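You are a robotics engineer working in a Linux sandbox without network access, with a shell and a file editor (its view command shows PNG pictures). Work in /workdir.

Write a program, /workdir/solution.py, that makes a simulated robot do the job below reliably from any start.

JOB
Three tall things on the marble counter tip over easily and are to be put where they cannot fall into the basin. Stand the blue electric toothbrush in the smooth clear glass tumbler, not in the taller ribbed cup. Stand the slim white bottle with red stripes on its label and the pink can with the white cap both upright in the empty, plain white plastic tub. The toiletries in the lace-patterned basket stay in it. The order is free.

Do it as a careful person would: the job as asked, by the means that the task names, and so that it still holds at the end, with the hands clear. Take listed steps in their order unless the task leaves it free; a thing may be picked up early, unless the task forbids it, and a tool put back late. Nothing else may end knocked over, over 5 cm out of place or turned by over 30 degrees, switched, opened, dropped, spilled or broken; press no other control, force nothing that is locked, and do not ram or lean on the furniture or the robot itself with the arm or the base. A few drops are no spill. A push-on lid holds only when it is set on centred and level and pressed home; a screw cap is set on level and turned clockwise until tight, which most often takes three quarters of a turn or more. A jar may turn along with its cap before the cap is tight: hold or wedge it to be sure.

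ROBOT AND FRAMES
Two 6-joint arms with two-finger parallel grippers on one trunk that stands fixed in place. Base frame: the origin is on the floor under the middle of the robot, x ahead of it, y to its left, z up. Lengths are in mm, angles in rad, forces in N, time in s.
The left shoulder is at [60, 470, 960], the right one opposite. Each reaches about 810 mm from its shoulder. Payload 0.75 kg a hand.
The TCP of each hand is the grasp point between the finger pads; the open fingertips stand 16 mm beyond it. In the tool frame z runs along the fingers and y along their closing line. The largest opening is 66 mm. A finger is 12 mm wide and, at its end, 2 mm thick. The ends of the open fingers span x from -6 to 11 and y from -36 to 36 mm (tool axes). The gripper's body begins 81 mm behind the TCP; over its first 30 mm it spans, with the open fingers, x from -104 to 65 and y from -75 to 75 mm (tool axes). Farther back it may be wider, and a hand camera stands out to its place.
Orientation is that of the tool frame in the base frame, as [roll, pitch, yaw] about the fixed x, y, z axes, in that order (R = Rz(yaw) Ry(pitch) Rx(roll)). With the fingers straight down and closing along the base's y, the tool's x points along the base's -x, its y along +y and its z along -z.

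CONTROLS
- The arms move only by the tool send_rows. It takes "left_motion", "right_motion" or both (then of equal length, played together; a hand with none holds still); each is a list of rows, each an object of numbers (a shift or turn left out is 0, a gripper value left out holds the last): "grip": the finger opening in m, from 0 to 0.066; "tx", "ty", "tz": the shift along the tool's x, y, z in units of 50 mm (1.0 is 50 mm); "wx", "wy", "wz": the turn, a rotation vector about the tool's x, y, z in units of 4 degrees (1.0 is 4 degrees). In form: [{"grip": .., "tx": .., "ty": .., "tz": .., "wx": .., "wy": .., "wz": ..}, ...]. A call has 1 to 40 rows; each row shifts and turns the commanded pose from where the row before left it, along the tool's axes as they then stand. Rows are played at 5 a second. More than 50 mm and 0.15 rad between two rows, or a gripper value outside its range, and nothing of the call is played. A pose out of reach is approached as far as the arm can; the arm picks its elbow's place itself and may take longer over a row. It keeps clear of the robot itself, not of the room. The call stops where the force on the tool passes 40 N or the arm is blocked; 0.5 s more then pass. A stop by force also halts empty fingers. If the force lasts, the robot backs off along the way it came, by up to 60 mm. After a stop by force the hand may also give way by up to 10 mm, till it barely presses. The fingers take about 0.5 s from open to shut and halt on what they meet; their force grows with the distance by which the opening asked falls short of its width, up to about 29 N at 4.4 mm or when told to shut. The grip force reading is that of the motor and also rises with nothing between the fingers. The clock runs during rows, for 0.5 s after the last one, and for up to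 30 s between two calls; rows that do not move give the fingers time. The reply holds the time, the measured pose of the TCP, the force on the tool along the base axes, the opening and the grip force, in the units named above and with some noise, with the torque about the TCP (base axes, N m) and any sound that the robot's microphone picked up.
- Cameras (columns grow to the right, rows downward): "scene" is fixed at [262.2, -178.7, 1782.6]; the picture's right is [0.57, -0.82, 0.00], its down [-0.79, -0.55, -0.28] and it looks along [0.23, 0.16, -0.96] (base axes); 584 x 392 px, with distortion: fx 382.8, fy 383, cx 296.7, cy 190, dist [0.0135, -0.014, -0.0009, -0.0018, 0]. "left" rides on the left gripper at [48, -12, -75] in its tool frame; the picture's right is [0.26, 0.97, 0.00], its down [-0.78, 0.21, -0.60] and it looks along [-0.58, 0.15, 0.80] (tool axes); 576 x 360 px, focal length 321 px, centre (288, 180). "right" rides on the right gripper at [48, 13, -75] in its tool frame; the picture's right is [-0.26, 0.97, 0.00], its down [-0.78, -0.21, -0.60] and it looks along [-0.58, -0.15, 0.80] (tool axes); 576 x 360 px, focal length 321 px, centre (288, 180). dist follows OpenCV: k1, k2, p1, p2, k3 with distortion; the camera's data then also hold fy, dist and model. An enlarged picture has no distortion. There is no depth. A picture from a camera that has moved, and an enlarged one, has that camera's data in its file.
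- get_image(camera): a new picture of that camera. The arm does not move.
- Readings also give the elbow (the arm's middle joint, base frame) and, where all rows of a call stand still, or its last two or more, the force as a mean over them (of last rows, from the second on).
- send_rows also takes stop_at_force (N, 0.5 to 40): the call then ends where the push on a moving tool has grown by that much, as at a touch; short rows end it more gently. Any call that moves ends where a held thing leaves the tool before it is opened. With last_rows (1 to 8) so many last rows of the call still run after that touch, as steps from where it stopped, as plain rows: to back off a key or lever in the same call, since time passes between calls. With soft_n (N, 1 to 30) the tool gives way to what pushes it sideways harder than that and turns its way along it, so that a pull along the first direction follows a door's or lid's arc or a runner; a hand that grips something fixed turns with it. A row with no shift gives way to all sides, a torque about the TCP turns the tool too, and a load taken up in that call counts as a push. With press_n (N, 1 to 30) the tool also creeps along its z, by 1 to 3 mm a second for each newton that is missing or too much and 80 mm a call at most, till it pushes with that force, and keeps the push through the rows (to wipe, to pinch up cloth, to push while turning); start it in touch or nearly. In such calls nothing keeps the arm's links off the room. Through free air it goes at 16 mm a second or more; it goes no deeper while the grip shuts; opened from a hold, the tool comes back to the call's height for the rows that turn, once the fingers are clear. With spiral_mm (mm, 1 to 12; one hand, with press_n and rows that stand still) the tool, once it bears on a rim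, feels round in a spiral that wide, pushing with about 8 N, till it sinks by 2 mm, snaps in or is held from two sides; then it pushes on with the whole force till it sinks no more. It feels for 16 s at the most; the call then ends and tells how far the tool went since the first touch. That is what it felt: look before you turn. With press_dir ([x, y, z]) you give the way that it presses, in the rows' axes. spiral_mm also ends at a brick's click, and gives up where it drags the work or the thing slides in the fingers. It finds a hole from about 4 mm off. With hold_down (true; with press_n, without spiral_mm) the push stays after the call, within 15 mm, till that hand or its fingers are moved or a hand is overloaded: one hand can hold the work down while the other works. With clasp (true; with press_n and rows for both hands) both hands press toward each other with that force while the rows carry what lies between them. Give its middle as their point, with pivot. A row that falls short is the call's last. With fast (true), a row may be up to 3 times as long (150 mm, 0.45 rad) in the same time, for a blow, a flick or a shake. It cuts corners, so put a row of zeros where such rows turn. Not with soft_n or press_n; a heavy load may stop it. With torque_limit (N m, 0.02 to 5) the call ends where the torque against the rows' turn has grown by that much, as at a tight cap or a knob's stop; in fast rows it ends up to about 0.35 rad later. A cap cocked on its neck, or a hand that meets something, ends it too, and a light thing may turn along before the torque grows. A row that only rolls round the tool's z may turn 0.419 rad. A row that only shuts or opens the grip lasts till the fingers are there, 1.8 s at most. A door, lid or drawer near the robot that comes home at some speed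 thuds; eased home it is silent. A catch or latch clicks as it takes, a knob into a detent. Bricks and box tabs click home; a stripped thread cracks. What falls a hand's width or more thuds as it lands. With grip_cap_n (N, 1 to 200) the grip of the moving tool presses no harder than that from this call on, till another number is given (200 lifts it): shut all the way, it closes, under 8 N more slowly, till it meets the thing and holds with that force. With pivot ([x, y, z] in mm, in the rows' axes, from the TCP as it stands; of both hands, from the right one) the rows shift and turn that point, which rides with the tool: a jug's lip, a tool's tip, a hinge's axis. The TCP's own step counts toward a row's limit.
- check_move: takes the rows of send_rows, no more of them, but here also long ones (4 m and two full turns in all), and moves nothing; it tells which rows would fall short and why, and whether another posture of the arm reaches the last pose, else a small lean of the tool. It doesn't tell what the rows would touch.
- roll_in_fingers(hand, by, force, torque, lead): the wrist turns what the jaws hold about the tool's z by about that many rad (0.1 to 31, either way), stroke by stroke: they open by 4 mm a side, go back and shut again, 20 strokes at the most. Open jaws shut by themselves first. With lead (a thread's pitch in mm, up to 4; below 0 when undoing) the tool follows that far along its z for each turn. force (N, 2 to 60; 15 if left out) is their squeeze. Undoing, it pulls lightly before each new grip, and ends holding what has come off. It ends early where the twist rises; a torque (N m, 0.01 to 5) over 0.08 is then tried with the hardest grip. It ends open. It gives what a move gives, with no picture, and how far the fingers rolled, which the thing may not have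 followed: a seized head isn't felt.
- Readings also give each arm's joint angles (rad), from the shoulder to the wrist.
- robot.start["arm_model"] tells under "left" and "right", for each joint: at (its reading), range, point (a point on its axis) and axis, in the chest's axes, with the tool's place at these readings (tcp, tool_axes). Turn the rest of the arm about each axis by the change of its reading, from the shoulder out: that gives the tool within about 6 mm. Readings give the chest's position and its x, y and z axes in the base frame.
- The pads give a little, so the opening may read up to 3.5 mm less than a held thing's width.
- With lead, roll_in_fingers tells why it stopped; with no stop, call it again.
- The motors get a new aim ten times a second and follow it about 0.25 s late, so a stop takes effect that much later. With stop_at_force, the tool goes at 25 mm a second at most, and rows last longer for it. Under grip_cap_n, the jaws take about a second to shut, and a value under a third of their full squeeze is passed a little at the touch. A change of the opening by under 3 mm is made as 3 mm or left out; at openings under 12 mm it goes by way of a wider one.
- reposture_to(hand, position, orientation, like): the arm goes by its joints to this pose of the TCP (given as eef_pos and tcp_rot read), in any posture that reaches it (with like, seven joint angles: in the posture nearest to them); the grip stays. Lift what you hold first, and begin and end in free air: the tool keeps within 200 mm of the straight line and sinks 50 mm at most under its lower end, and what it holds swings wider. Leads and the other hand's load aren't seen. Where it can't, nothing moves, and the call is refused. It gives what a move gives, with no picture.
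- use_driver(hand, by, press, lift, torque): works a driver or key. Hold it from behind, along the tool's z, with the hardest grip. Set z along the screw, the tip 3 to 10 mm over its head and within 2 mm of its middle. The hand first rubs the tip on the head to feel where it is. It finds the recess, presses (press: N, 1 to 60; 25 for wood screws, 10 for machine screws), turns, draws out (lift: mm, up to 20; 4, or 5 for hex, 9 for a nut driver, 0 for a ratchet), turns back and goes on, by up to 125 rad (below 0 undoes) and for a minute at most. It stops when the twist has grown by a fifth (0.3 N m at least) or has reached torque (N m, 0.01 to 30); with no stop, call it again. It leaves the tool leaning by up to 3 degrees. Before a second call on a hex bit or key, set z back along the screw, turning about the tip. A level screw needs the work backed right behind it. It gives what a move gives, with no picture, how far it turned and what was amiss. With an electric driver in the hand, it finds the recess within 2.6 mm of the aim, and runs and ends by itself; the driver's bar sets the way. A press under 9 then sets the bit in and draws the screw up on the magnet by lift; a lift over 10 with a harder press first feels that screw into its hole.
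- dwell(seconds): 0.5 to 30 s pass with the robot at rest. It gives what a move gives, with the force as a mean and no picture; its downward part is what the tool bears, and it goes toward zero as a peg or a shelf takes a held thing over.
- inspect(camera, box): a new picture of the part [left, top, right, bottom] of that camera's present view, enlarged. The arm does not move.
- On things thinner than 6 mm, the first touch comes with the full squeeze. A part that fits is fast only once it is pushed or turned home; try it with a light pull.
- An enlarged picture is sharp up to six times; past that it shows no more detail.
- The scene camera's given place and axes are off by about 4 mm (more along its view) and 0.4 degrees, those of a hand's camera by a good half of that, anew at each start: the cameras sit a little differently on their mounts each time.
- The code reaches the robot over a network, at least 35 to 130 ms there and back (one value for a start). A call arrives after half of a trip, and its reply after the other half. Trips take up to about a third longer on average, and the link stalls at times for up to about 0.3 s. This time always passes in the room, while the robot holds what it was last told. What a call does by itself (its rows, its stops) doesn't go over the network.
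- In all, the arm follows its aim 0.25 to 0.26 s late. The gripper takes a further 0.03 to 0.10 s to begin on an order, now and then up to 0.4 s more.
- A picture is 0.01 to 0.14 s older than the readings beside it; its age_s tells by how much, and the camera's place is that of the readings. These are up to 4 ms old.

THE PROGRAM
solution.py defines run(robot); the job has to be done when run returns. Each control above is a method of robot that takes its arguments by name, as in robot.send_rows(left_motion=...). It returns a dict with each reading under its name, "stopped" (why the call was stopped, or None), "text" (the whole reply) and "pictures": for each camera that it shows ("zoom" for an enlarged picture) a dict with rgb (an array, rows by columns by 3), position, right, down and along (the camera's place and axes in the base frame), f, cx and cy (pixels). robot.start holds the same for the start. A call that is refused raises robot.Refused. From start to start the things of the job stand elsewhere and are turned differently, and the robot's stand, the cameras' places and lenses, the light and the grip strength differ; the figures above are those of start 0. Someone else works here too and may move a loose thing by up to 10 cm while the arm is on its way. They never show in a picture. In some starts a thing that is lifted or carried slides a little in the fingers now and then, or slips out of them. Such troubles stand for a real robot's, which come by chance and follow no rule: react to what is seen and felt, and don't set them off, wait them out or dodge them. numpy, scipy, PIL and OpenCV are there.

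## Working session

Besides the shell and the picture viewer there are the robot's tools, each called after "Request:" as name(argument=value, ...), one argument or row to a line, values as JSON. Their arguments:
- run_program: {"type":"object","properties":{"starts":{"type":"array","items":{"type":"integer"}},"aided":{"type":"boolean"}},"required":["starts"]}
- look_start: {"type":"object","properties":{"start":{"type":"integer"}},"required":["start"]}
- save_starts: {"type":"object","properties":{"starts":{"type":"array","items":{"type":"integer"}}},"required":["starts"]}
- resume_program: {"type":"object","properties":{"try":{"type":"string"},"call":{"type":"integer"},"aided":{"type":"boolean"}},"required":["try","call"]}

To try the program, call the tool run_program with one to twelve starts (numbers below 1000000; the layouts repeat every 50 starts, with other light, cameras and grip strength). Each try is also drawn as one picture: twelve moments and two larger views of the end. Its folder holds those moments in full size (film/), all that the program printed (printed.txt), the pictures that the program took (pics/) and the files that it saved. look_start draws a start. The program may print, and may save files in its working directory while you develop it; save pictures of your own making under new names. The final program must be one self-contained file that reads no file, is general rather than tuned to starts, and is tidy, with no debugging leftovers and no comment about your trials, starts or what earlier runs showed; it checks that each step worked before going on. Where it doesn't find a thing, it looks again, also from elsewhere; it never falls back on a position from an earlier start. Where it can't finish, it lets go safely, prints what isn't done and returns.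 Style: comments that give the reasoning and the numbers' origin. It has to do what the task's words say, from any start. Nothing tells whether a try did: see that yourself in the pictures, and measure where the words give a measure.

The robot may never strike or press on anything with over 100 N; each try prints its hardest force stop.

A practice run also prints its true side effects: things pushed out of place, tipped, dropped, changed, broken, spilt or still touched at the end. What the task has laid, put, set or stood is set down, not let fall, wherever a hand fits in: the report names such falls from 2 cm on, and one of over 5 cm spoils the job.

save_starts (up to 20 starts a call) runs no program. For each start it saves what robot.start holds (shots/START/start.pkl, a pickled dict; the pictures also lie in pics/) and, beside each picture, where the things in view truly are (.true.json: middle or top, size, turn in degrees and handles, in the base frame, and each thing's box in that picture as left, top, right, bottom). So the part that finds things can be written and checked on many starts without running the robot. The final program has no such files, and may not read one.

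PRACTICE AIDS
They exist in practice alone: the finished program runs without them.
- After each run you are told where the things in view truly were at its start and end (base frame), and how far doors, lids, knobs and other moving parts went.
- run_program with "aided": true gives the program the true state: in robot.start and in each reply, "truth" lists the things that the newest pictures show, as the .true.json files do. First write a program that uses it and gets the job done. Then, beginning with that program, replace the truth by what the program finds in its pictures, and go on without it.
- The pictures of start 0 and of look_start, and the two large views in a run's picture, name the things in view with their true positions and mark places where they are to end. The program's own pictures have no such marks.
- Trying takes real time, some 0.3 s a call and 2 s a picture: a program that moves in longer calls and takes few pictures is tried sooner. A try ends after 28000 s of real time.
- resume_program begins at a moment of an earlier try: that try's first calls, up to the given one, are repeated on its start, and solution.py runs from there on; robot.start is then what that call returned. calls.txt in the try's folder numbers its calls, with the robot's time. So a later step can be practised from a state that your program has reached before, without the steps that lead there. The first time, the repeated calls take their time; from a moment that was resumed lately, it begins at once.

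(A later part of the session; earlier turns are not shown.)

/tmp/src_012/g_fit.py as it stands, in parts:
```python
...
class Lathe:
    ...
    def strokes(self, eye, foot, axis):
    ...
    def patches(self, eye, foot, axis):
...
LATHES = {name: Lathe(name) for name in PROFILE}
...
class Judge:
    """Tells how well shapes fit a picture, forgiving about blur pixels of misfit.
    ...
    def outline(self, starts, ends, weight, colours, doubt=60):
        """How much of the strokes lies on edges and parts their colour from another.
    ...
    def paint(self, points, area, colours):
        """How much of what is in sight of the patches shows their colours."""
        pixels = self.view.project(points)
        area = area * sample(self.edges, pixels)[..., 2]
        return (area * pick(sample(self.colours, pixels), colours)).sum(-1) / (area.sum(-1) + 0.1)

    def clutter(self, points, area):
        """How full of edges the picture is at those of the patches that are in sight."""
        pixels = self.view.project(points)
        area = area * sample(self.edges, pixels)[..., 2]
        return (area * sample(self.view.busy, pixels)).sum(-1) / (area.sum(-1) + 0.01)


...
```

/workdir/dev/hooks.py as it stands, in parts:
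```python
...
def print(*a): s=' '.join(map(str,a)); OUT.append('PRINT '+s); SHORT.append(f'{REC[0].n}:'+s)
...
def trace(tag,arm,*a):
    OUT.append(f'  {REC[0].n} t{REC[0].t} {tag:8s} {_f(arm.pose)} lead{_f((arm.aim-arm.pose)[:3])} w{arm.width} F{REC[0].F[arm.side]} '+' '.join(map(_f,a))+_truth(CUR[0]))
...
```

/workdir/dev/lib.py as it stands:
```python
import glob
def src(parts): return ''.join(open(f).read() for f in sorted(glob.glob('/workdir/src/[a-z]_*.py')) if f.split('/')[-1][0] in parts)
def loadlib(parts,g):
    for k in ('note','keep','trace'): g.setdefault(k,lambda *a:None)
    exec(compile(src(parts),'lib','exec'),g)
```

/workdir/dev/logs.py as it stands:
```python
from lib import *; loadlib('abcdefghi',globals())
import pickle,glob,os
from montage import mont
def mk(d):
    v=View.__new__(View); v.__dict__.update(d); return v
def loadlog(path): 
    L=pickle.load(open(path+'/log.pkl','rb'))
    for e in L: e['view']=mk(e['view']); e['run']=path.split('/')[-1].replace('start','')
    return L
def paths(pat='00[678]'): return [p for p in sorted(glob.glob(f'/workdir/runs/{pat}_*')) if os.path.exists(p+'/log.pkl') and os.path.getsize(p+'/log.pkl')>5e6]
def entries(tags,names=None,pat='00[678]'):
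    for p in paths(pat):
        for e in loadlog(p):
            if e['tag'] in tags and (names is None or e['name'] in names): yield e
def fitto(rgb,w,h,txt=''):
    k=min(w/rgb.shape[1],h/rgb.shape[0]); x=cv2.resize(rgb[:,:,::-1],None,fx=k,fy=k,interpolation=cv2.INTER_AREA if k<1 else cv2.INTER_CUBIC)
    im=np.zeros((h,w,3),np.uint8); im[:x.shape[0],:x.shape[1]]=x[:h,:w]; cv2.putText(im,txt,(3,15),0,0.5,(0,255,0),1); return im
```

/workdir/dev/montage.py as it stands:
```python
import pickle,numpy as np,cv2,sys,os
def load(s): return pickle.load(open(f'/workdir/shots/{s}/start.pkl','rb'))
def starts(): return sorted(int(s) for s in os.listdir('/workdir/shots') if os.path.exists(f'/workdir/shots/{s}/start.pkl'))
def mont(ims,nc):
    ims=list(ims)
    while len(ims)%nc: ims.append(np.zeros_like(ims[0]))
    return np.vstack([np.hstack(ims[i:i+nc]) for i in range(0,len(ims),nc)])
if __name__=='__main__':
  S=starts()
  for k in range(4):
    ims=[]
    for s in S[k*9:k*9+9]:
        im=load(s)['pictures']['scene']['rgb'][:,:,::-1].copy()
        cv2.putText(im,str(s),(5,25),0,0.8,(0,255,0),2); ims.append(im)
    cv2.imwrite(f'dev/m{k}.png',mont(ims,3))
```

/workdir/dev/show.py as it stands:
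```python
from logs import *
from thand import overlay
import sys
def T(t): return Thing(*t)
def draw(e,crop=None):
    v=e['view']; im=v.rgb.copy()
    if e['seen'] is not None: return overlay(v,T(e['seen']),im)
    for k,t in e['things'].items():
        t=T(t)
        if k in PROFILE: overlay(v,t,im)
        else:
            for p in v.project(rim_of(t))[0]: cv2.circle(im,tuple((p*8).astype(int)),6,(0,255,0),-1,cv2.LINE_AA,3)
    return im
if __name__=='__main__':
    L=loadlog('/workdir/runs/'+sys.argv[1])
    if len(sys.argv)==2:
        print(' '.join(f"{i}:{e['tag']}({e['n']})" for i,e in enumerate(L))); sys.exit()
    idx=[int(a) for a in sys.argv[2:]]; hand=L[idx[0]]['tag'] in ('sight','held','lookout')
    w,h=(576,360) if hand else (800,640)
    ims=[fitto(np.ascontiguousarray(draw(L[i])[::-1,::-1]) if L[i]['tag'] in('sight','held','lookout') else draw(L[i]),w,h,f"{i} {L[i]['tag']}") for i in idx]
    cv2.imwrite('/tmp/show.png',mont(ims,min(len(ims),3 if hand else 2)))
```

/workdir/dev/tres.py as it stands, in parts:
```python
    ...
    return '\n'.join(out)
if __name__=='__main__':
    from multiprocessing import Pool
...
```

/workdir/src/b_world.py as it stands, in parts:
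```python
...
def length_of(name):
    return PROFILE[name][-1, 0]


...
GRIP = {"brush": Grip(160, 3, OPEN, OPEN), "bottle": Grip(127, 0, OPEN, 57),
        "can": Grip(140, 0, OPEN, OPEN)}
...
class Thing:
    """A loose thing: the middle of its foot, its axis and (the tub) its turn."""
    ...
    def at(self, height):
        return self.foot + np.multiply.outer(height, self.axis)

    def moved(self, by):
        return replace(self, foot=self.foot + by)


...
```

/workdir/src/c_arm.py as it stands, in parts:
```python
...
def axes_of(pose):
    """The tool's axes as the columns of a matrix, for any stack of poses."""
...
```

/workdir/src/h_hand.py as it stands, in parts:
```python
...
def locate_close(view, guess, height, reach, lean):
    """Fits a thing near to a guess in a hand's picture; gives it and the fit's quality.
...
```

```bash
cd /workdir && awk '/t249.7 carried/{f=1} f' runs/014_start1/trace.txt | cut -c1-230 | head -42; echo; awk '/PRINT DROP/{f=1} f' runs/014_start12/trace.txt | grep -E "^(JOB|PRINT|sight|bottle )|shut" | cut -c1-170 | head -50
```

```text
  158 t249.7 carried  [ 354.4 -107.9 1049.6  -28.1   12.6   -0.2] lead[ 0.7 -0.   9.9] w29.6 F[-0.8, -13.0, 0.3] 102 7 [ 2.1  2.5 -6.  -0.1  1.2 -0.7] T[371.0, -123.0, 1090.0] tilt 6 z[981.0, 1199.0]
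hold 0.49 -2.13 [-0.   1.1  0.3] 29.60 T[371.0, -123.0, 1090.0] tilt 6 z[981.0, 1199.0]
  160 t251.7 lower    [ 360.  -103.3 1032.4  -29.4   11.7   -0.5] lead[ 1.6  0.5 11.1] w29.6 F[-6.0, -19.8, -1.3] [-3.6 -2.8 81.7  0.6  0.6 -0.5] 0.00 T[376.0, -119.0, 1073.0] tilt 6 z[964.0, 1183.0]
  161 t253.1 lower    [ 362.3 -101.3 1017.6  -30.    10.9   -0.1] lead[1.8 0.5 9.9] w29.6 F[-4.4, -11.9, 0.4] [-1.3 -0.8 66.9  0.  -0.3 -0.1] 0.00 T[378.0, -117.0, 1059.0] tilt 5 z[950.0, 1168.0]
  162 t254.5 lower    [ 364.4  -99.7 1006.   -30.1   11.1    1. ] lead[ 0.6 -0.6  5.5] w29.6 F[-0.8, 1.7, 3.1] [ 0.8  0.8 55.3 -0.1 -0.1  1. ] 0.00 T[379.0, -117.0, 1048.0] tilt 4 z[939.0, 1156.0]
  163 t255.9 lower    [ 363.7 -100.7  990.9  -30.2   11.2    0.4] lead[ 0.7 -0.2  4.6] w29.6 F[-0.1, 3.0, 3.9] [ 0.1 -0.2 40.2 -0.2  0.1  0.4] 0.00 T[379.0, -117.0, 1033.0] tilt 5 z[924.0, 1142.0]
  164 t257.4 lower    [ 364.  -101.7  975.3  -30.    11.1    0.2] lead[0.3 1.  4.2] w29.6 F[0.6, 4.2, 3.4] [ 0.4 -1.2 24.6  0.  -0.   0.2] 0.00 T[379.0, -119.0, 1017.0] tilt 5 z[908.0, 1126.0]
  165 t258.8 lower    [ 363.7 -101.8  963.9  -30.1   10.9   -0.1] lead[0.3 1.9 5.8] w29.6 F[0.7, 1.4, 3.5] [ 0.1 -1.3 13.2 -0.1 -0.2 -0.1] 0.00 T[378.0, -119.0, 1006.0] tilt 5 z[897.0, 1115.0]
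  166 t260.0 lower    [ 363.9 -101.3  961.   -30.1   10.8   -0.2] lead[-0.   2.3  3.4] w29.6 F[-0.6, -2.2, 5.5] [ 0.3 -0.8 10.3 -0.1 -0.3 -0.2] 0.00 T[379.0, -118.0, 1003.0] tilt 5 z[894.0, 1112.0]
  167 t261.2 lower    [ 364.6 -100.2  960.9  -30.    10.5    0.3] lead[-1.   1.7 -1.5] w29.6 F[-2.2, -3.5, 8.8] [ 1.   0.3 10.2 -0.  -0.7  0.3] 4.90 T[378.0, -118.0, 1003.0] tilt 4 z[895.0, 1112.0]
  168 t262.4 lower    [364.6 -99.8 960.8 -29.8  10.2   0.5] lead[-1.   1.3 -6.4] w29.6 F[-5.1, -15.3, 14.6] [ 1.   0.7 10.1  0.2 -1.   0.5] 9.80 T[378.0, -117.0, 1003.0] tilt 4 z[895.0, 1112.0]
  169 t263.6 lower    [364.9 -99.4 960.5 -29.8  10.    0.9] lead[ -1.3   0.9 -11.1] w29.6 F[-5.8, -11.1, 17.4] [ 1.3  1.1  9.8  0.2 -1.2  0.9] 14.50 T[378.0, -117.0, 1003.0] tilt 3 z[895.0, 1112.0]
  170 t264.9 lower    [365.5 -99.2 960.1 -29.8   9.8   1.4] lead[ -1.9   0.7 -15.7] w29.6 F[-4.8, -10.1, 20.6] [ 1.9  1.3  9.4  0.2 -1.3  1.4] 19.10 T[378.0, -117.0, 1003.0] tilt 3 z[895.0, 1111.0]
  171 t266.1 lower    [365.7 -99.  959.8 -29.8   9.6   1.9] lead[ -2.1   0.5 -20.4] w29.6 F[-5.1, -5.8, 23.0] [ 2.1  1.5  9.1  0.2 -1.5  1.9] 23.80 T[378.0, -118.0, 1003.0] tilt 2 z[895.0, 1111.0]
  172 t267.3 lower    [365.7 -98.9 958.1 -29.9   9.5   2.2] lead[ -2.1   0.4 -23.7] w29.6 F[-5.9, -8.6, 26.4] [ 2.1  1.6  7.4  0.1 -1.6  2.2] 0.00 T[377.0, -118.0, 1003.0] tilt 1 z[895.0, 1111.0]
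  173 t268.7 lower    [365.8 -98.9 955.2 -29.8   9.9   1.7] lead[ -3.7  -0.7 -25.8] w29.6 F[-4.2, -2.5, 25.1] [ 2.2  1.6  4.5  0.2 -1.2  1.7] 0.00 T[376.0, -118.0, 1003.0] tilt 1 z[895.0, 1110.0]
  174 t269.9 lower    [365.8 -98.7 951.1 -29.9  10.    1.6] lead[ -3.7  -0.9 -26.7] w30.0 F[-4.1, -4.4, 26.2] [ 2.2  1.8  0.4  0.1 -1.1  1.6] 0.00 T[376.0, -118.0, 1003.0] tilt 1 z[895.0, 1110.0]
  175 t271.1 lower    [366.  -98.8 946.5 -29.9  10.    1.6] lead[ -3.9  -0.8 -27.1] w30.0 F[-4.9, -6.1, 25.6] [ 2.4  1.7 -4.2  0.1 -1.1  1.6] 0.00 T[376.0, -118.0, 1003.0] tilt 1 z[895.0, 1110.0]
  176 t272.4 lower    [366.4 -98.5 940.8 -29.8  10.1   1.6] lead[ -4.3  -1.1 -26.4] w30.0 F[-4.0, -4.5, 26.0] [ 2.8  2.  -9.9  0.2 -1.1  1.6] 0.00 T[377.0, -118.0, 1002.0] tilt 0 z[895.0, 1110.0]
  177 t273.6 lower    [366.6 -98.5 936.4 -29.9  10.1   1.7] lead[ -4.5  -1.1 -27. ] w30.0 F[-4.0, -2.9, 25.3] [  3.    2.  -14.3   0.1  -1.1   1.7] 0.00 T[376.0, -118.0, 1002.0] tilt 0 z[895.0, 1110.0]
  178 t274.8 lower    [366.7 -98.3 930.7 -29.7  10.    1.7] lead[ -4.6  -1.3 -26.3] w30.4 F[-5.2, -5.3, 26.4] [  3.1   2.2 -20.    0.3  -1.1   1.7] 0.00 T[377.0, -118.0, 1002.0] tilt 0 z[895.0, 1110.0]
  179 t276.0 lower    [367.  -98.1 926.  -29.7  10.    1.8] lead[ -4.9  -1.5 -26.6] w30.4 F[-3.2, -4.1, 25.8] [  3.4   2.4 -24.7   0.3  -1.1   1.8] 0.00 T[377.0, -118.0, 1002.0] tilt 0 z[895.0, 1110.0]
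  180 t277.2 lower    [367.1 -98.1 920.5 -29.7  10.    1.8] lead[ -5.   -1.5 -26.1] w30.4 F[-4.6, -7.6, 25.9] [  3.5   2.4 -30.2   0.3  -1.1   1.8] 0.00 T[377.0, -118.0, 1002.0] tilt 0 z[895.0, 1110.0]
hold 0.21 -9.49 [ 0.2 -1.3 -1. ] 30.40 T[377.0, -118.0, 1002.0] tilt 0 z[895.0, 1110.0]
TROUBLE the brush does not come to rest at its place 0 T[377.0, -118.0, 1002.0] tilt 0 z[895.0, 1110.0]
  182 t278.8 lower    [367.2 -97.9 918.7 -29.7  10.1   2.1] lead[ -5.1  -1.7 -29.3] w30.0 F[-4.3, -5.8, 29.3] [  0.5  -0.  -24.   -0.    0.    0.2] 0.00 T[377.0, -117.0, 1002.0] tilt 0 z[895.0, 1110.0]
  183 t280.1 lower    [367.2 -97.9 918.4 -29.8  10.1   2.5] lead[ -5.1  -1.7 -34. ] w30.0 F[-8.5, -15.6, 34.0] [  0.5  -0.  -24.3  -0.1   0.1   0.6] 4.70 T[377.0, -117.0, 1002.0] tilt 0 z[895.0, 1110.0]
   STOP stopped in row 3 (right hand): the force on the tool passed its limit at 40 N (the readings are from after the stop); the commanded pose is now the measured one
PRINT the right arm was stopped: stopped in row 3 (right hand): the force on the tool passed its limit at 40 N (the readings are from after the stop); the commanded pose is now the measured one; looking again
way -26.93 [-26.9 217.9] T[377.0, -117.0, 1003.0] tilt 0 z[895.0, 1110.0]
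glass 0.90 glass@[ 551.2 -199.2  895. ] ax[0. 0.] False T[554.0, -197.0, 941.0] tilt 0 z[895.0, 987.0]
tub 0.92 tub@[472.3 -23.8 895. ] ax[0. 0.] yaw108 False T[475.0, -22.0, 934.0] tilt 0 z[895.0, 973.0]
found 0 brush@[ 374.  -119.6  895. ] ax[0. 0.] 0.68 bottle@[498.6  -2.4 899. ] ax[0. 0.] 0.45 can@[445.1 -48.2 899. ] ax[0. 0.] 0.95 brush@[360.7 -84.5 902.4] ax[ 12.4 -25.5] 0.31 T[377.0, -118.0, 1002.0] tilt 0 z[895.0, 1110.0]
can 0.95 can@[445.1 -48.2 899. ] ax[0. 0.] T[448.0, -45.0, 989.0] tilt 0 z[899.0, 1079.0]
found 0 brush@[ 374.  -119.6  895. ] ax[0. 0.] 0.68 bottle@[498.6  -2.4 899. ] ax[0. 0.] 0.45 brush@[347.2 -86.9 910. ] ax[55.4 14.4] 0.34 T[377.0, -118.0, 1002.0] tilt 0 z[895.0, 1110.0]
brush 0.68 brush@[ 374.  -119.6  895. ] ax[0. 0.] T[377.0, -118.0, 1002.0] tilt 0 z[895.0, 1110.0]
found 0 bottle@[498.6  -2.4 899. ] ax[0. 0.] 0.45 T[377.0, -118.0, 1002.0] tilt 0 z[895.0, 1110.0]
bottle 0.45 bottle@[498.6  -2.4 899. ] ax[0. 0.] T[502.0, -1.0, 970.0] tilt 0 z[899.0, 1041.0]
JOB brush right 0.02 [ 374.8 -116.7 1055.    75.    24.     0. ] [ 552.7 -196.6 1067.    60.    24.     0. ] 160 brush@[ 551.2 -199.2  907. ] ax[0. 0.] T[377.0, -118.0, 1002.0] tilt 0 z[895.0, 1110.0]
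way 44.65 [212.8  44.6] T[377.0, -118.0, 1002.0] tilt 0 z[895.0, 1110.0]
glass 0.90 glass@[ 551.2 -199.2  895. ] ax[0. 0.] False T[554.0, -197.0, 941.0] tilt 0 z[895.0, 987.0]
tub 0.93 tub@[472.2 -23.8 895. ] ax[0. 0.] yaw108 False T[475.0, -22.0, 934.0] tilt 0 z[895.0, 973.0]

PRINT DROP bottle
PRINT the bottle slipped out; looking again
bottle 0.28 bottle@[ 322.8 -169.1  917. ] ax[29.3 49.3] T[-536.0, 568.0, 22.0] tilt 90 z[-4.0, 48.0]
bottle 0.31 bottle@[463.4 -14.9 895. ] ax[0. 0.] T[-536.0, 568.0, 22.0] tilt 90 z[-4.0, 48.0]
JOB bottle left 0.05 [ 492.9   15.  1022.   -15.    24.     0. ] [ 419.2  -94.2 1026.   -30.    24.     0. ] 127 bottle@[419.2 -94.2 899. ] ax[0. 0.] T[-536.0, 568.0, 22.
bottle 0.21 bottle@[468.  -40.3 895. ] ax[0. 0.] T[-536.0, 568.0, 22.0] tilt 90 z[-4.0, 48.0]
sight 0.11 bottle@[467.    3.  906.3] ax[-0.6  1. ] [-27.2  -9.8  11.2] T[-536.0, 568.0, 22.0] tilt 90 z[-4.0, 48.0]
sight 0.14 bottle@[463.7  -4.6 907.1] ax[-0.6 -0.2] [ -3.3 -10.2   0.9] T[-536.0, 568.0, 22.0] tilt 90 z[-4.0, 48.0]
sight 0.13 bottle@[460.7 -12.7 907.4] ax[-0.9 -0.2] [-3.7 -8.2  0.3] T[-536.0, 568.0, 22.0] tilt 90 z[-4.0, 48.0]
sight 0.15 bottle@[462.8 -23.4 907.5] ax[-0.9  0.8] [ 2.  -8.4  0.1] T[-536.0, 568.0, 22.0] tilt 90 z[-4.0, 48.0]
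sight 0.15 bottle@[463.2 -26.7 908. ] ax[-0.8  0. ] [ 0.9 -5.1  0.5] T[-536.0, 568.0, 22.0] tilt 90 z[-4.0, 48.0]
sight 0.15 bottle@[461.1 -29.7 908.6] ax[ 0.2 -0.7] [ 0.  -4.6  0.6] T[-536.0, 568.0, 22.0] tilt 90 z[-4.0, 48.0]
sight 0.11 bottle@[463.  -40.1 903.9] ax[1.2 0.8] [ 4.2 -7.1 -4.7] T[-536.0, 568.0, 22.0] tilt 90 z[-4.0, 48.0]
sight 0.13 bottle@[462.9 -47.5 899.7] ax[0.9 0. ] [-0.9 -9.2 -4.2] T[-536.0, 568.0, 22.0] tilt 90 z[-4.0, 48.0]
sight 0.13 bottle@[462.1 -55.  895.2] ax[ 1.6 -0.7] [ 0.8 -9.1 -4.6] T[-536.0, 568.0, 22.0] tilt 90 z[-4.0, 48.0]
sight 0.13 bottle@[462.8 -66.3 894.6] ax[1.3 0.9] [ 0.1 -7.6 -0.6] T[-536.0, 568.0, 22.0] tilt 90 z[-4.0, 48.0]
PRINT the hand does not get to its place; looking again
bottle 0.28 bottle@[502.3 -79.4 917. ] ax[-56.3  10.9] T[-536.0, 568.0, 22.0] tilt 90 z[-4.0, 48.0]
bottle 0.32 bottle@[465.4 -16.  895. ] ax[0. 0.] T[-536.0, 568.0, 22.0] tilt 90 z[-4.0, 48.0]
JOB bottle right 0.05 [ 495.1   13.8 1022.     7.5   24.     0. ] [ 419.2  -94.2 1026.   -30.    24.     0. ] 127 bottle@[419.2 -94.2 899. ] ax[0. 0.] T[-536.0, 568.0, 22
bottle 0.23 bottle@[ 479.  -155.7  899. ] ax[0. 0.] T[-536.0, 568.0, 22.0] tilt 90 z[-4.0, 48.0]
sight 0.16 bottle@[471.6  23.5 908.3] ax[-0.2 -0.1] [-23.8   9.6  13.3] T[-536.0, 568.0, 22.0] tilt 90 z[-4.0, 48.0]
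sight 0.16 bottle@[467.9  23.2 910.9] ax[ 1.6 -1.5] [ 0.2 -3.4  2.5] T[-536.0, 568.0, 22.0] tilt 90 z[-4.0, 48.0]
sight 0.16 bottle@[470.7  32.1 909.9] ax[ 2.6 -1.7] [ 5.   8.3 -1.1] T[-536.0, 568.0, 22.0] tilt 90 z[-4.0, 48.0]
sight 0.17 bottle@[472.5  39.2 907.5] ax[ 0.6 -0.6] [-2.6  9.7 -2.3] T[-536.0, 568.0, 22.0] tilt 90 z[-4.0, 48.0]
sight 0.21 bottle@[475.8  42.3 906.5] ax[ 0.1 -0.3] [ 2.2  3.8 -1. ] T[-536.0, 568.0, 22.0] tilt 90 z[-4.0, 48.0]
sight 0.21 bottle@[475.4  47.8 904.7] ax[-0.1 -0.7] [-0.9  4.6 -1.8] T[-536.0, 568.0, 22.0] tilt 90 z[-4.0, 48.0]
sight 0.22 bottle@[479.2  51.  904.1] ax[-1.3 -1.1] [ 1.   2.2 -0.7] T[-536.0, 568.0, 22.0] tilt 90 z[-4.0, 48.0]
  186 t350.5 shut     [ 474.3   47.3 1031.4    7.5   24.1    0.4] lead[ 0.5 -0.  -0.2] w0.0 F[-11.4, -23.5, -3.1]  T[-536.0, 568.0, 22.0] tilt 90 z[-4.0, 48.0]
PRINT the fingers did not close on the bottle; looking again
bottle 0.29 bottle@[ 322.9 -169.1  917. ] ax[29.2 49.3] T[-536.0, 568.0, 22.0] tilt 90 z[-4.0, 48.0]
bottle 0.32 bottle@[471.4 -24.2 895. ] ax[0. 0.] T[-536.0, 568.0, 22.0] tilt 90 z[-4.0, 48.0]
JOB bottle right 0.06 [ 500.9    5.9 1022.     7.5   30.     0. ] [ 419.1  -94.2 1026.   -22.5   30.     0. ] 127 bottle@[419.1 -94.2 899. ] ax[0. 0.] T[-536.0, 568.0, 22
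bottle 0.24 bottle@[492.6  -1.7 895. ] ax[0. 0.] T[-536.0, 568.0, 22.0] tilt 90 z[-4.0, 48.0]
sight 0.12 bottle@[469.8  17.2 918.3] ax[ 1.  -0.8] [-29.    9.7  23.2] T[-536.0, 568.0, 22.0] tilt 90 z[-4.0, 48.0]
sight 0.14 bottle@[456.6  27.1 925.5] ax[ 2.3 -1.8] [-10.2   7.5   7.1] T[-536.0, 568.0, 22.0] tilt 90 z[-4.0, 48.0]
sight 0.16 bottle@[443.   33.8 932.2] ax[ 4.4 -2.5] [-9.1  5.2  6.4] T[-536.0, 568.0, 22.0] tilt 90 z[-4.0, 48.0]
sight 0.18 bottle@[435.9  38.4 933.6] ax[ 4.3 -2.6] [-7.3  4.4  1.4] T[-536.0, 568.0, 22.0] tilt 90 z[-4.0, 48.0]
sight 0.18 bottle@[427.9  41.3 934.4] ax[ 4.5 -2.3] [-7.5  3.5  0.8] T[-536.0, 568.0, 22.0] tilt 90 z[-4.0, 48.0]
sight 0.20 bottle@[432.8  44.6 940.1] ax[ 5.5 -1.8] [7.2 4.5 5.6] T[-536.0, 568.0, 22.0] tilt 90 z[-4.0, 48.0]
sight 0.12 bottle@[424.5  45.4 937.3] ax[ 5.7 -1.6] [-8.   1.3 -2.9] T[-536.0, 568.0, 22.0] tilt 90 z[-4.0, 48.0]
  215 t437.2 shut     [ 444.8   41.9 1065.8    7.5   30.     2.3] lead[ 3.2 -1.6 -0.9] w0.0 F[-11.2, -24.5, -5.6]  T[-536.0, 568.0, 22.0] tilt 90 z[-4.0, 48.0]
PRINT the fingers did not close on the bottle; looking again
bottle 0.28 bottle@[502.3 -79.5 917. ] ax[-56.2  11. ] T[-536.0, 568.0, 22.0] tilt 90 z[-4.0, 48.0]
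bottle 0.31 bottle@[471.4 -25.6 895. ] ax[0. 0.] T[-536.0, 568.0, 22.0] tilt 90 z[-4.0, 48.0]
JOB bottle left 0.04 [ 500.5    3.5 1022.   -15.    18.     0. ] [ 419.1  -94.2 1026.   -30.    18.     0. ] 127 bottle@[419.1 -94.2 899. ] ax[0. 0.] T[-536.0, 568.0, 22.
bottle 0.22 bottle@[ 479.  -155.7  899. ] ax[0. 0.] T[-536.0, 568.0, 22.0] tilt 90 z[-4.0, 48.0]
sight 0.13 bottle@[494.4  -4.7 895.1] ax[-0.1 -2.7] [ -6.2 -14.2  -0. ] T[-536.0, 568.0, 22.0] tilt 90 z[-4.0, 48.0]
sight 0.11 bottle@[489.3 -15.5 887.7] ax[ 0.9 -2.8] [ -3.  -10.9  -7.4] T[-536.0, 568.0, 22.0] tilt 90 z[-4.0, 48.0]
sight 0.16 bottle@[486.2 -23.8 883.6] ax[ 1.  -2.2] [-2.7 -7.1 -4.1] T[-536.0, 568.0, 22.0] tilt 90 z[-4.0, 48.0]
```

```bash
cd /workdir/dev && python show.py 014_start12 | cut -c1-900; python show.py 014_start0;  for s in 2 5; do awk '/PRINT DROP/{f=1} f' ../runs/014_start$s/trace.txt | grep -E "^(JOB|PRINT|sight|bottle )|shut" | cut -c1-120 | head -30; echo; done
```

```text
0:survey(8) 1:pre_scene(13) 2:sight(14) 3:sight(16) 4:sight(18) 5:sight(20) 6:held(24) 7:held(26) 8:held(28) 9:hover_scene(29) 10:held(31) 11:hover_scene(32) 12:sight(51) 13:survey(56) 14:pre_scene(61) 15:sight(62) 16:sight(64) 17:sight(66) 18:sight(68) 19:held(71) 20:held(73) 21:held(75) 22:hover_scene(76) 23:held(78) 24:hover_scene(79) 25:sight(97) 26:survey(102) 27:pre_scene(107) 28:sight(108) 29:sight(110) 30:sight(112) 31:sight(114) 32:held(118) 33:survey(130) 34:lookout(132) 35:pre_scene(138) 36:sight(139) 37:sight(141) 38:sight(143) 39:sight(145) 40:sight(147) 41:sight(149) 42:sight(151) 43:sight(153) 44:sight(155) 45:sight(157) 46:survey(164) 47:lookout(166) 48:pre_scene(172) 49:sight(173) 50:sight(175) 51:sight(177) 52:sight(179) 53:sight(181) 54:sight(183) 55:sight(185) 56:survey(193) 57:lookout(195)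 58:pre_scene(201) 59:sight(202) 60:sight(204) 61:sight(206) 62:sight(208) 63:s
0:survey(8) 1:pre_scene(13) 2:sight(14) 3:sight(16) 4:sight(18) 5:sight(20) 6:held(25) 7:held(27) 8:held(29) 9:hover_scene(30) 10:held(32) 11:hover_scene(33) 12:sight(50) 13:survey(55) 14:pre_scene(60) 15:sight(61) 16:sight(63) 17:sight(65) 18:sight(67) 19:held(72) 20:survey(84) 21:pre_scene(89) 22:sight(90) 23:sight(92) 24:sight(94) 25:sight(96) 26:held(100) 27:held(102) 28:hover_scene(103) 29:held(105) 30:hover_scene(106) 31:sight(123) 32:survey(128) 33:survey(132) 34:survey(136) 35:survey(140)
PRINT DROP bottle
PRINT the bottle slipped out; looking again
bottle 0.26 bottle@[477.3 -41.4 917. ] ax[-5.  57.1] T[295.0, 413.0, 22.0] tilt 90 z[-9.0, 53.0]
bottle 0.24 bottle@[566.4 133.1 895. ] ax[0. 0.] T[295.0, 413.0, 22.0] tilt 90 z[-9.0, 53.0]
bottle 0.30 bottle@[419.8   2.1 917. ] ax[  7.1 -56.9] T[295.0, 413.0, 22.0] tilt 90 z[-9.0, 53.0]
JOB bottle right -0.36 [438.9 -66.1 924.  -82.9 102.    0. ] [ 336.3 -254.8  955.   -45.    12.     0. ] 60 bottle@[ 341
bottle 0.18 bottle@[ 314.8 -380.1  895. ] ax[0. 0.] T[295.0, 413.0, 22.0] tilt 90 z[-9.0, 53.0]
sight 0.08 bottle@[428.5   0.3 909.6] ax[  5.7 -57. ] [-4.5  6.8 -7.8] T[295.0, 413.0, 22.0] tilt 90 z[-9.0, 53.0]
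sight 0.06 bottle@[430.   -0.7 911.5] ax[  4.8 -57.1] [ 0.6 -1.1  2.3] T[295.0, 413.0, 22.0] tilt 90 z[-9.0, 53.0]
PRINT the bottle is not before the fingers; looking again
bottle 0.30 bottle@[380.9 -73.2 917. ] ax[57.2  2.9] T[295.0, 413.0, 22.0] tilt 90 z[-9.0, 53.0]
JOB can left 0.02 [ 614.2   90.8 1035.    -7.5   24.     0. ] [ 425.4  -65.3 1039.   -30.    24.     0. ] 140 can@[425.4
bottle 0.22 bottle@[ 406.1 -108.8  895. ] ax[0. 0.] T[295.0, 413.0, 22.0] tilt 90 z[-9.0, 53.0]
sight 0.44 can@[610.4  64.2 900.5] ax[-2.3  3.9] [ -9.5 -17.1   5.1] T[617.0, 90.0, 985.0] tilt 0 z[895.0, 1075.0]
sight 0.45 can@[612.2  63.9 898.9] ax[-2.8  3.9] [ 0.5 -0.3 -1.7] T[617.0, 90.0, 985.0] tilt 0 z[895.0, 1075.0]
sight 0.46 can@[616.8  65.8 897.6] ax[-3.4  3.3] [ 3.2  0.6 -1.3] T[617.0, 90.0, 985.0] tilt 0 z[895.0, 1075.0]
sight 0.46 can@[615.4  66.7 896.9] ax[-3.3  3.4] [-1.1  1.  -0.7] T[617.0, 90.0, 985.0] tilt 0 z[895.0, 1075.0]
sight 0.45 can@[614.6  66.4 896.8] ax[-2.9  3.5] [ 0.  -0.1  0. ] T[617.0, 90.0, 985.0] tilt 0 z[895.0, 1075.0]
  118 t266.2 shut     [ 609.3   75.8 1031.9   -7.6   24.4   -2.6] lead[-0.1  0.6  4.8] w44.2 F[-4.4, 4.8, 1.2]  T[617.0,
sight 0.45 can@[425.  -94.2 902.1] ax[-3.5  5.5] [ 1.1 -1.   3.2] T[432.0, -67.0, 989.0] tilt 0 z[899.0, 1079.0]
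bottle 0.23 bottle@[472.7 -51.3 914.3] ax[ 0.1 50.3] T[295.0, 413.0, 22.0] tilt 90 z[-9.0, 53.0]
bottle 0.25 bottle@[352.8  -2.5 895. ] ax[0. 0.] T[295.0, 413.0, 22.0] tilt 90 z[-9.0, 53.0]
bottle 0.23 bottle@[ 405.9 -108.6  895. ] ax[0. 0.] T[295.0, 413.0, 22.0] tilt 90 z[-9.0, 53.0]
bottle 0.27 bottle@[444.5 -71.2 917. ] ax[-9.9 56.4] T[295.0, 413.0, 22.0] tilt 90 z[-9.0, 53.0]
bottle 0.26 bottle@[352.9  -2.8 895. ] ax[0. 0.] T[295.0, 413.0, 22.0] tilt 90 z[-9.0, 53.0]
bottle 0.23 bottle@[380.9 -73.2 917. ] ax[57.2  3. ] T[295.0, 413.0, 22.0] tilt 90 z[-9.0, 53.0]
bottle 0.26 bottle@[444.3 -71.2 917. ] ax[-9.8 56.4] T[295.0, 413.0, 22.0] tilt 90 z[-9.0, 53.0]
bottle 0.26 bottle@[353.1  -2.8 895. ] ax[0. 0.] T[295.0, 413.0, 22.0] tilt 90 z[-9.0, 53.0]
bottle 0.23 bottle@[472.7 -51.2 914.2] ax[ 0.1 50.1] T[295.0, 413.0, 22.0] tilt 90 z[-9.0, 53.0]
bottle 0.22 bottle@[431.6   2.3 917. ] ax[  9.7 -56.5] T[295.0, 413.0, 22.0] tilt 90 z[-9.0, 53.0]

PRINT DROP bottle
PRINT the bottle slipped out; looking again
bottle 0.29 bottle@[399.3 -38.8 917. ] ax[-3.6 57.2] T[267.0, 361.0, 22.0] tilt 90 z[-8.0, 52.0]
bottle 0.33 bottle@[425.6 -84.4 917. ] ax[-3.4 57.2] T[267.0, 361.0, 22.0] tilt 90 z[-8.0, 52.0]
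JOB can right 0.05 [ 595.8  -46.8 1035.     7.5   24.     0. ] [ 454.9   24.9 1039.    22.5   24.     0. ] 140 can@[454.
bottle 0.22 bottle@[ 562.1 -182.   907. ] ax[0. 0.] T[267.0, 361.0, 22.0] tilt 90 z[-8.0, 52.0]
sight 0.44 can@[592.8 -37.9 896.4] ax[-1.   0.5] [-5.5 10.1  1.4] T[605.0, -53.0, 985.0] tilt 0 z[895.0, 1075.0]
sight 0.44 can@[598.9 -39.3 897.6] ax[-2.6  0.4] [ 2.1 -1.7  1.1] T[605.0, -53.0, 985.0] tilt 0 z[895.0, 1075.0]
sight 0.41 can@[600.7 -41.4 898.3] ax[-3.7  0.6] [-0.8 -1.5  0.5] T[605.0, -53.0, 985.0] tilt 0 z[895.0, 1075.0]
sight 0.41 can@[601.5 -42.3 897.8] ax[-3.8  0.7] [ 0.6 -0.7 -0.4] T[605.0, -53.0, 985.0] tilt 0 z[895.0, 1075.0]
  52 t130.4 shut     [ 594.1  -39.2 1038.4    7.6   23.6   -0.8] lead[-0.2 -0.8  9.7] w44.6 F[-4.6, -5.6, 1.9]  T[605.0,
sight 0.45 can@[458.4  34.6 901.8] ax[-4.2 -0.8] [-3.8  2.4  2.2] T[467.0, 18.0, 989.0] tilt 0 z[899.0, 1079.0]
bottle 0.28 bottle@[399.5 -37.  917. ] ax[-4.1 57.1] T[267.0, 361.0, 22.0] tilt 90 z[-8.0, 52.0]
bottle 0.30 bottle@[425.5 -83.9 917. ] ax[-3.2 57.2] T[267.0, 361.0, 22.0] tilt 90 z[-8.0, 52.0]
JOB brush right 0.01 [ 488.5 -203.4 1055.     0.    30.     0. ] [ 581.  -176.5 1067.     0.    30.     0. ] 160 brush@[
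bottle 0.21 bottle@[ 562.1 -182.1  907. ] ax[0. 0.] T[267.0, 361.0, 22.0] tilt 90 z[-8.0, 52.0]
sight 0.41 brush@[ 481.9 -193.5  898.3] ax[-0.2  0.4] [-4.1 11.1  3.3] T[495.0, -209.0, 1002.0] tilt 0 z[895.0, 1110.0]
sight 0.39 brush@[ 489.4 -195.6  897.8] ax[-1.4  0.6] [ 4.1 -1.6 -0.6] T[495.0, -209.0, 1002.0] tilt 0 z[895.0, 1110.0]
sight 0.41 brush@[ 491.6 -197.9  897.5] ax[-2.5  0.9] [-1.  -1.5 -0.4] T[495.0, -209.0, 1002.0] tilt 0 z[895.0, 1110.0]
sight 0.45 brush@[ 498.1 -199.3  898.3] ax[-5.7  1.3] [-2.2 -0.3  0.1] T[495.0, -209.0, 1002.0] tilt 0 z[895.0, 1110.0]
  101 t239.3 shut     [ 489.1 -194.2 1057.3    0.3   30.    -0.6] lead[0.5 0.2 6.2] w8.6 F[-5.9, -7.8, 0.3]  T[494.0, -2
sight 0.39 brush@[ 589.5 -168.4  913. ] ax[-6.1  0.9] [0.3 4.6 2.4] T[583.0, -182.0, 1014.0] tilt 0 z[907.0, 1122.0]
bottle 0.29 bottle@[399.3 -38.4 917. ] ax[-3.7 57.2] T[267.0, 361.0, 22.0] tilt 90 z[-8.0, 52.0]
bottle 0.31 bottle@[425.4 -83.9 917. ] ax[-3.  57.2] T[267.0, 361.0, 22.0] tilt 90 z[-8.0, 52.0]
bottle 0.29 bottle@[399.3 -38.2 917. ] ax[-3.7 57.2] T[267.0, 361.0, 22.0] tilt 90 z[-8.0, 52.0]
bottle 0.33 bottle@[425.3 -84.3 917. ] ax[-3.2 57.2] T[267.0, 361.0, 22.0] tilt 90 z[-8.0, 52.0]
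bottle 0.29 bottle@[399.3 -38.  917. ] ax[-3.8 57.2] T[267.0, 361.0, 22.0] tilt 90 z[-8.0, 52.0]
bottle 0.32 bottle@[425.4 -83.6 917. ] ax[-2.8 57.2] T[267.0, 361.0, 22.0] tilt 90 z[-8.0, 52.0]
bottle 0.28 bottle@[399.4 -37.4 917. ] ax[-4.  57.2] T[267.0, 361.0, 22.0] tilt 90 z[-8.0, 52.0]
bottle 0.33 bottle@[425.5 -83.9 917. ] ax[-3.1 57.2] T[267.0, 361.0, 22.0] tilt 90 z[-8.0, 52.0]
```

```bash
cd /workdir/dev && python show.py 014_start12 34 36 40 47 49 53 28 29 30
```

```text
(no output)
```

View /tmp/show.png

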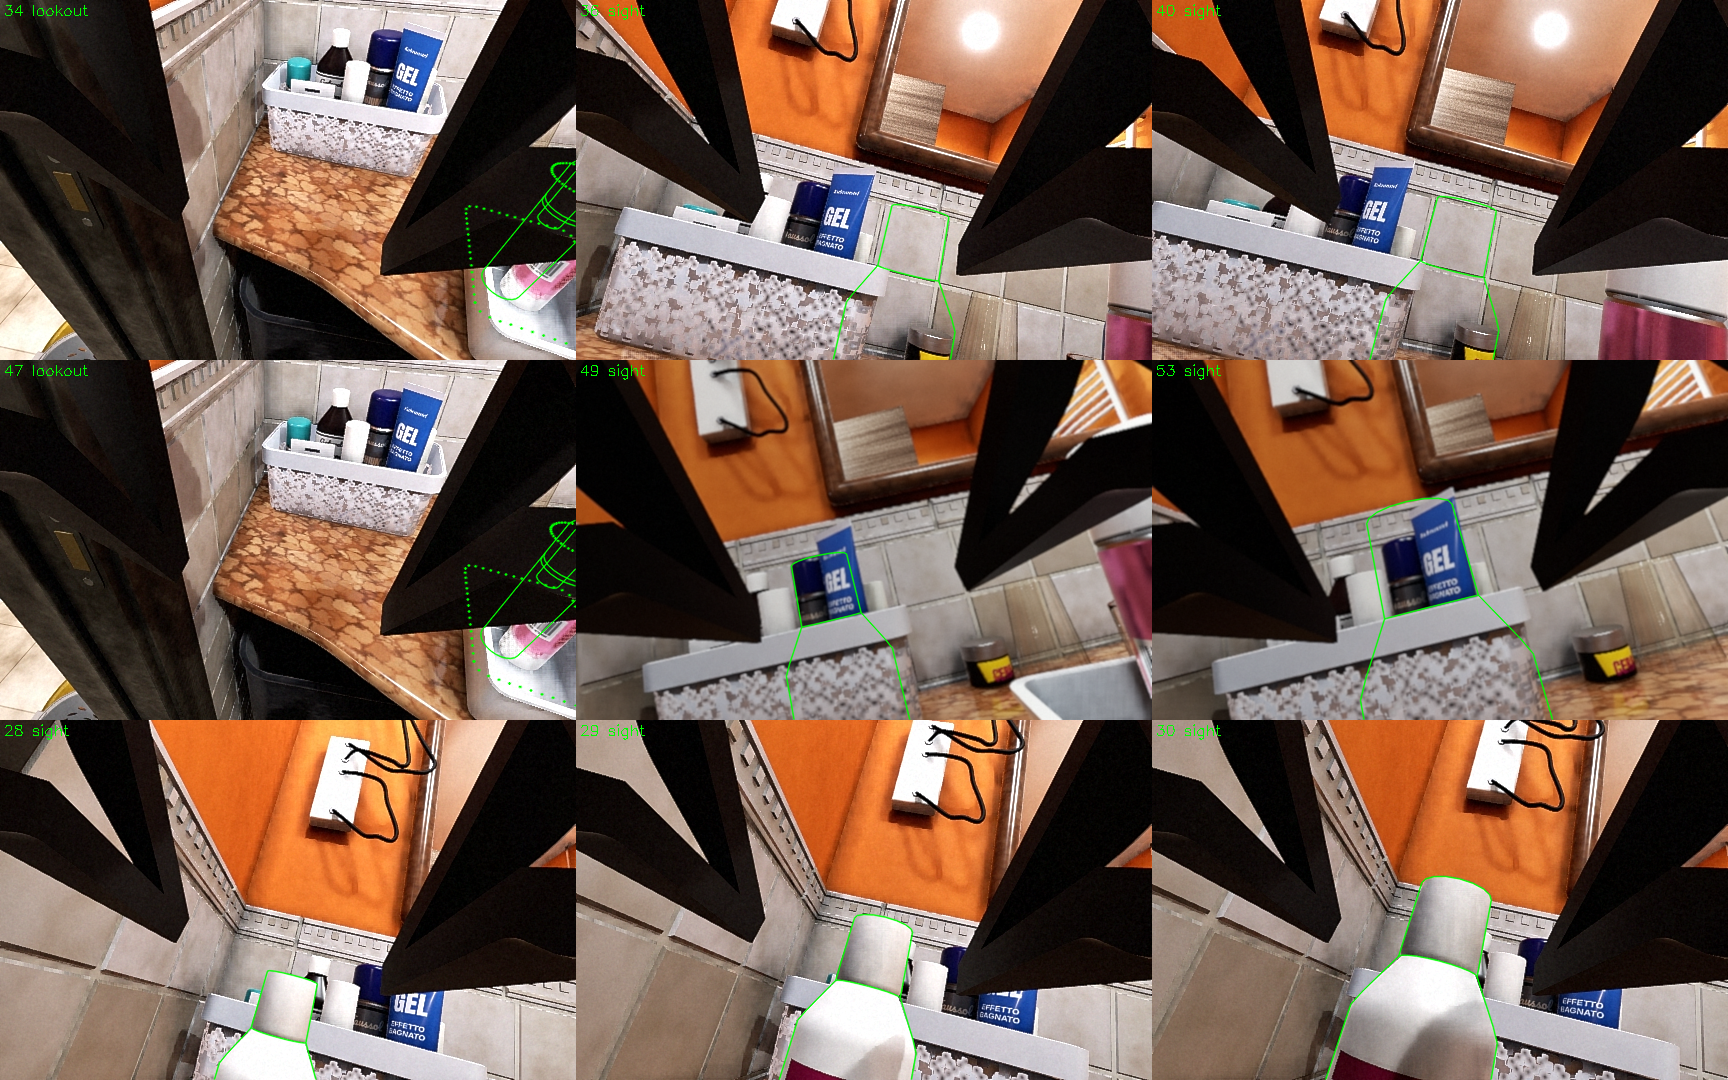

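```bash
cd /workdir/dev && cat > tghost.py <<'EOF'
from logs import *
import logs,sys
from multiprocessing import Pool
cv2.setNumThreads(1)
np.set_printoptions(suppress=True,precision=2,linewidth=200)
def feats(v,t):
    lathe=LATHES[t.name]; j=Judge(v,0.8,white=0.25); f,a=t.foot[None],t.axis[None]
    pts,area,col=lathe.patches(v.position,f,a); j1=Judge(v,0.8)
    o,s=j.outline(*lathe.strokes(v.position,f,a),doubt=250)
    return [o[0],j.clutter(pts,area*lathe.plain)[0],j1.paint(pts,area*lathe.plain,col)[0],s[0]]
def one(p):
    out=[]; L=loadlog(p)
    for i,e in enumerate(L):
        if e['tag']!='sight' or e['name'] is None: continue
        t=Thing(*e['seen']); n=t.name; T=e['truth'][n]; v=e['view']
        if not t.upright: continue
        real=np.linalg.norm(t.at(length_of(n)/2)-T['centre'])<40
        first=L[i-1]['tag']=='pre_scene'
        out.append((n,int(real),first,e['run'],i,*feats(v,t)))
        if real and first:
            y=axes_of(e['poses'][e['side']])[:,1]
            for d in (-85,85):
                g,q=locate_close(v,t.moved(d*y*[1,1,0]),GRIP[n].height,(33,32,25),0.12)
                out.append((n,0,first,e['run'],i,*feats(v,g)))
    return out
if __name__=='__main__':
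    R=[o for out in Pool(2).map(one,paths('01[1234]')) for o in out]
    pickle.dump(R,open('/tmp/ghost.pkl','wb'))
EOF
time OMP_NUM_THREADS=1 python tghost.py; python - <<'EOF'
import pickle,numpy as np
np.set_printoptions(suppress=True,precision=2,linewidth=200)
R=pickle.load(open('/tmp/ghost.pkl','rb'))
for n in('bottle','can','brush'):
  for real in (1,0):
    A=np.array([r[5:] for r in R if r[0]==n and r[1]==real]); 
    A=np.column_stack([A,A[:,0]-.7*A[:,1]])
    print(n,real,len(A)); print(np.quantile(A,[0,.02,.1,.5,.9,.98,1],axis=0).T)
EOF
```

```text
bottle 1 252
[[0.12 0.21 0.24 0.3  0.35 0.37 0.4 ]
 [0.03 0.04 0.04 0.06 0.08 0.1  0.12]
 [0.44 0.63 0.68 0.71 0.73 0.74 0.76]
 [0.05 0.19 0.26 0.43 0.57 0.64 0.85]
 [0.03 0.15 0.2  0.26 0.31 0.33 0.35]]
bottle 0 197
[[0.06 0.12 0.15 0.21 0.3  0.33 0.35]
 [0.   0.03 0.06 0.1  0.15 0.17 0.21]
 [0.   0.3  0.38 0.56 0.71 0.72 0.73]
 [0.02 0.09 0.24 0.35 0.6  0.73 0.85]
 [0.02 0.05 0.08 0.15 0.21 0.23 0.26]]
can 1 237
[[0.33 0.37 0.41 0.47 0.53 0.57 0.62]
 [0.02 0.03 0.04 0.05 0.07 0.09 0.1 ]
 [0.58 0.6  0.66 0.68 0.68 0.68 0.7 ]
 [0.18 0.28 0.38 0.49 0.61 0.66 0.84]
 [0.28 0.32 0.37 0.44 0.5  0.53 0.58]]
can 0 96
[[ 0.06  0.1   0.12  0.18  0.24  0.29  0.3 ]
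 [ 0.    0.02  0.05  0.08  0.16  0.19  0.2 ]
 [ 0.    0.    0.12  0.49  0.68  0.69  0.71]
 [ 0.04  0.05  0.08  0.41  0.64  0.8   0.83]
 [-0.02  0.03  0.06  0.11  0.19  0.25  0.26]]
brush 1 216
[[0.08 0.18 0.4  0.48 0.55 0.6  0.65]
 [0.07 0.07 0.08 0.11 0.13 0.14 0.16]
 [0.01 0.59 0.67 0.71 0.77 0.78 0.78]
 [0.13 0.23 0.31 0.41 0.48 0.52 0.56]
 [0.02 0.12 0.32 0.4  0.47 0.52 0.58]]
brush 0 110
[[ 0.04  0.06  0.09  0.13  0.18  0.2   0.24]
 [ 0.    0.    0.06  0.11  0.15  0.17  0.18]
 [ 0.    0.    0.05  0.26  0.47  0.54  0.55]
 [ 0.02  0.03  0.09  0.3   0.55  0.61  0.64]
 [-0.02 -0.    0.01  0.05  0.1   0.12  0.15]]
real	1m36.138s
user	2m55.046s
sys	0m11.410s
```

```bash
cd /workdir/dev && cat > tforce.py <<'EOF'
import glob,re,numpy as np
free=[];touch=[]
for p in sorted(glob.glob('/workdir/runs/01[1234]_*/trace.txt')):
    seq=[]
    for l in open(p):
        w=l.split()
        if len(w)>2 and w[2]=='lower' and 'z[' in l:
            F=float(re.search(r'F\[([^\]]*)\]',l)[1].split(',')[2]); z=float(re.search(r'z\[([^,]*),',l)[1]); seq.append((F,z,l[:8]))
        elif len(w)>2 and w[2]=='open' and seq:
            fl=min(z for F,z,_ in seq)
            free+=[(F,z-fl,p.split('/')[-2],k) for F,z,k in seq if z>fl+2]; touch.append((max(F for F,z,_ in seq),p.split('/')[-2])); seq=[]
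print(len(free),sorted(free)[-14:]); T=np.array([t[0] for t in touch]); print(np.quantile(T,[0,.1,.5,.9,1]),sorted(touch)[-8:])
EOF
python tforce.py
```

```text
1008 [(7.1, 92.0, '012_start33', '  78 t11'), (7.2, 79.0, '014_start5', '  113 t2'), (7.2, 80.0, '014_start1', '  34 t54'), (7.2, 89.0, '012_start32', '  101 t1'), (7.2, 97.0, '011_start21', '  31 t51'), (7.3, 19.0, '011_start29', '  123 t1'), (7.4, 51.0, '011_start31', '  123 t1'), (7.4, 83.0, '014_start2', '  33 t49'), (7.6, 95.0, '011_start29', '  31 t51'), (7.9, 58.0, '011_start30', '  42 t65'), (8.8, 16.0, '011_start29', '  124 t1'), (10.1, 13.0, '014_start1', '  224 t3'), (11.0, 13.0, '014_start1', '  225 t3'), (25.3, 20.0, '011_start29', '  122 t1')]
[ 3.7   9.53 13.   17.98 34.  ] [(20.3, '012_start34'), (20.6, '014_start7'), (21.9, '011_start21'), (22.1, '014_start14'), (23.6, '011_start30'), (25.3, '011_start29'), (30.6, '014_start7'), (34.0, '014_start1')]
```

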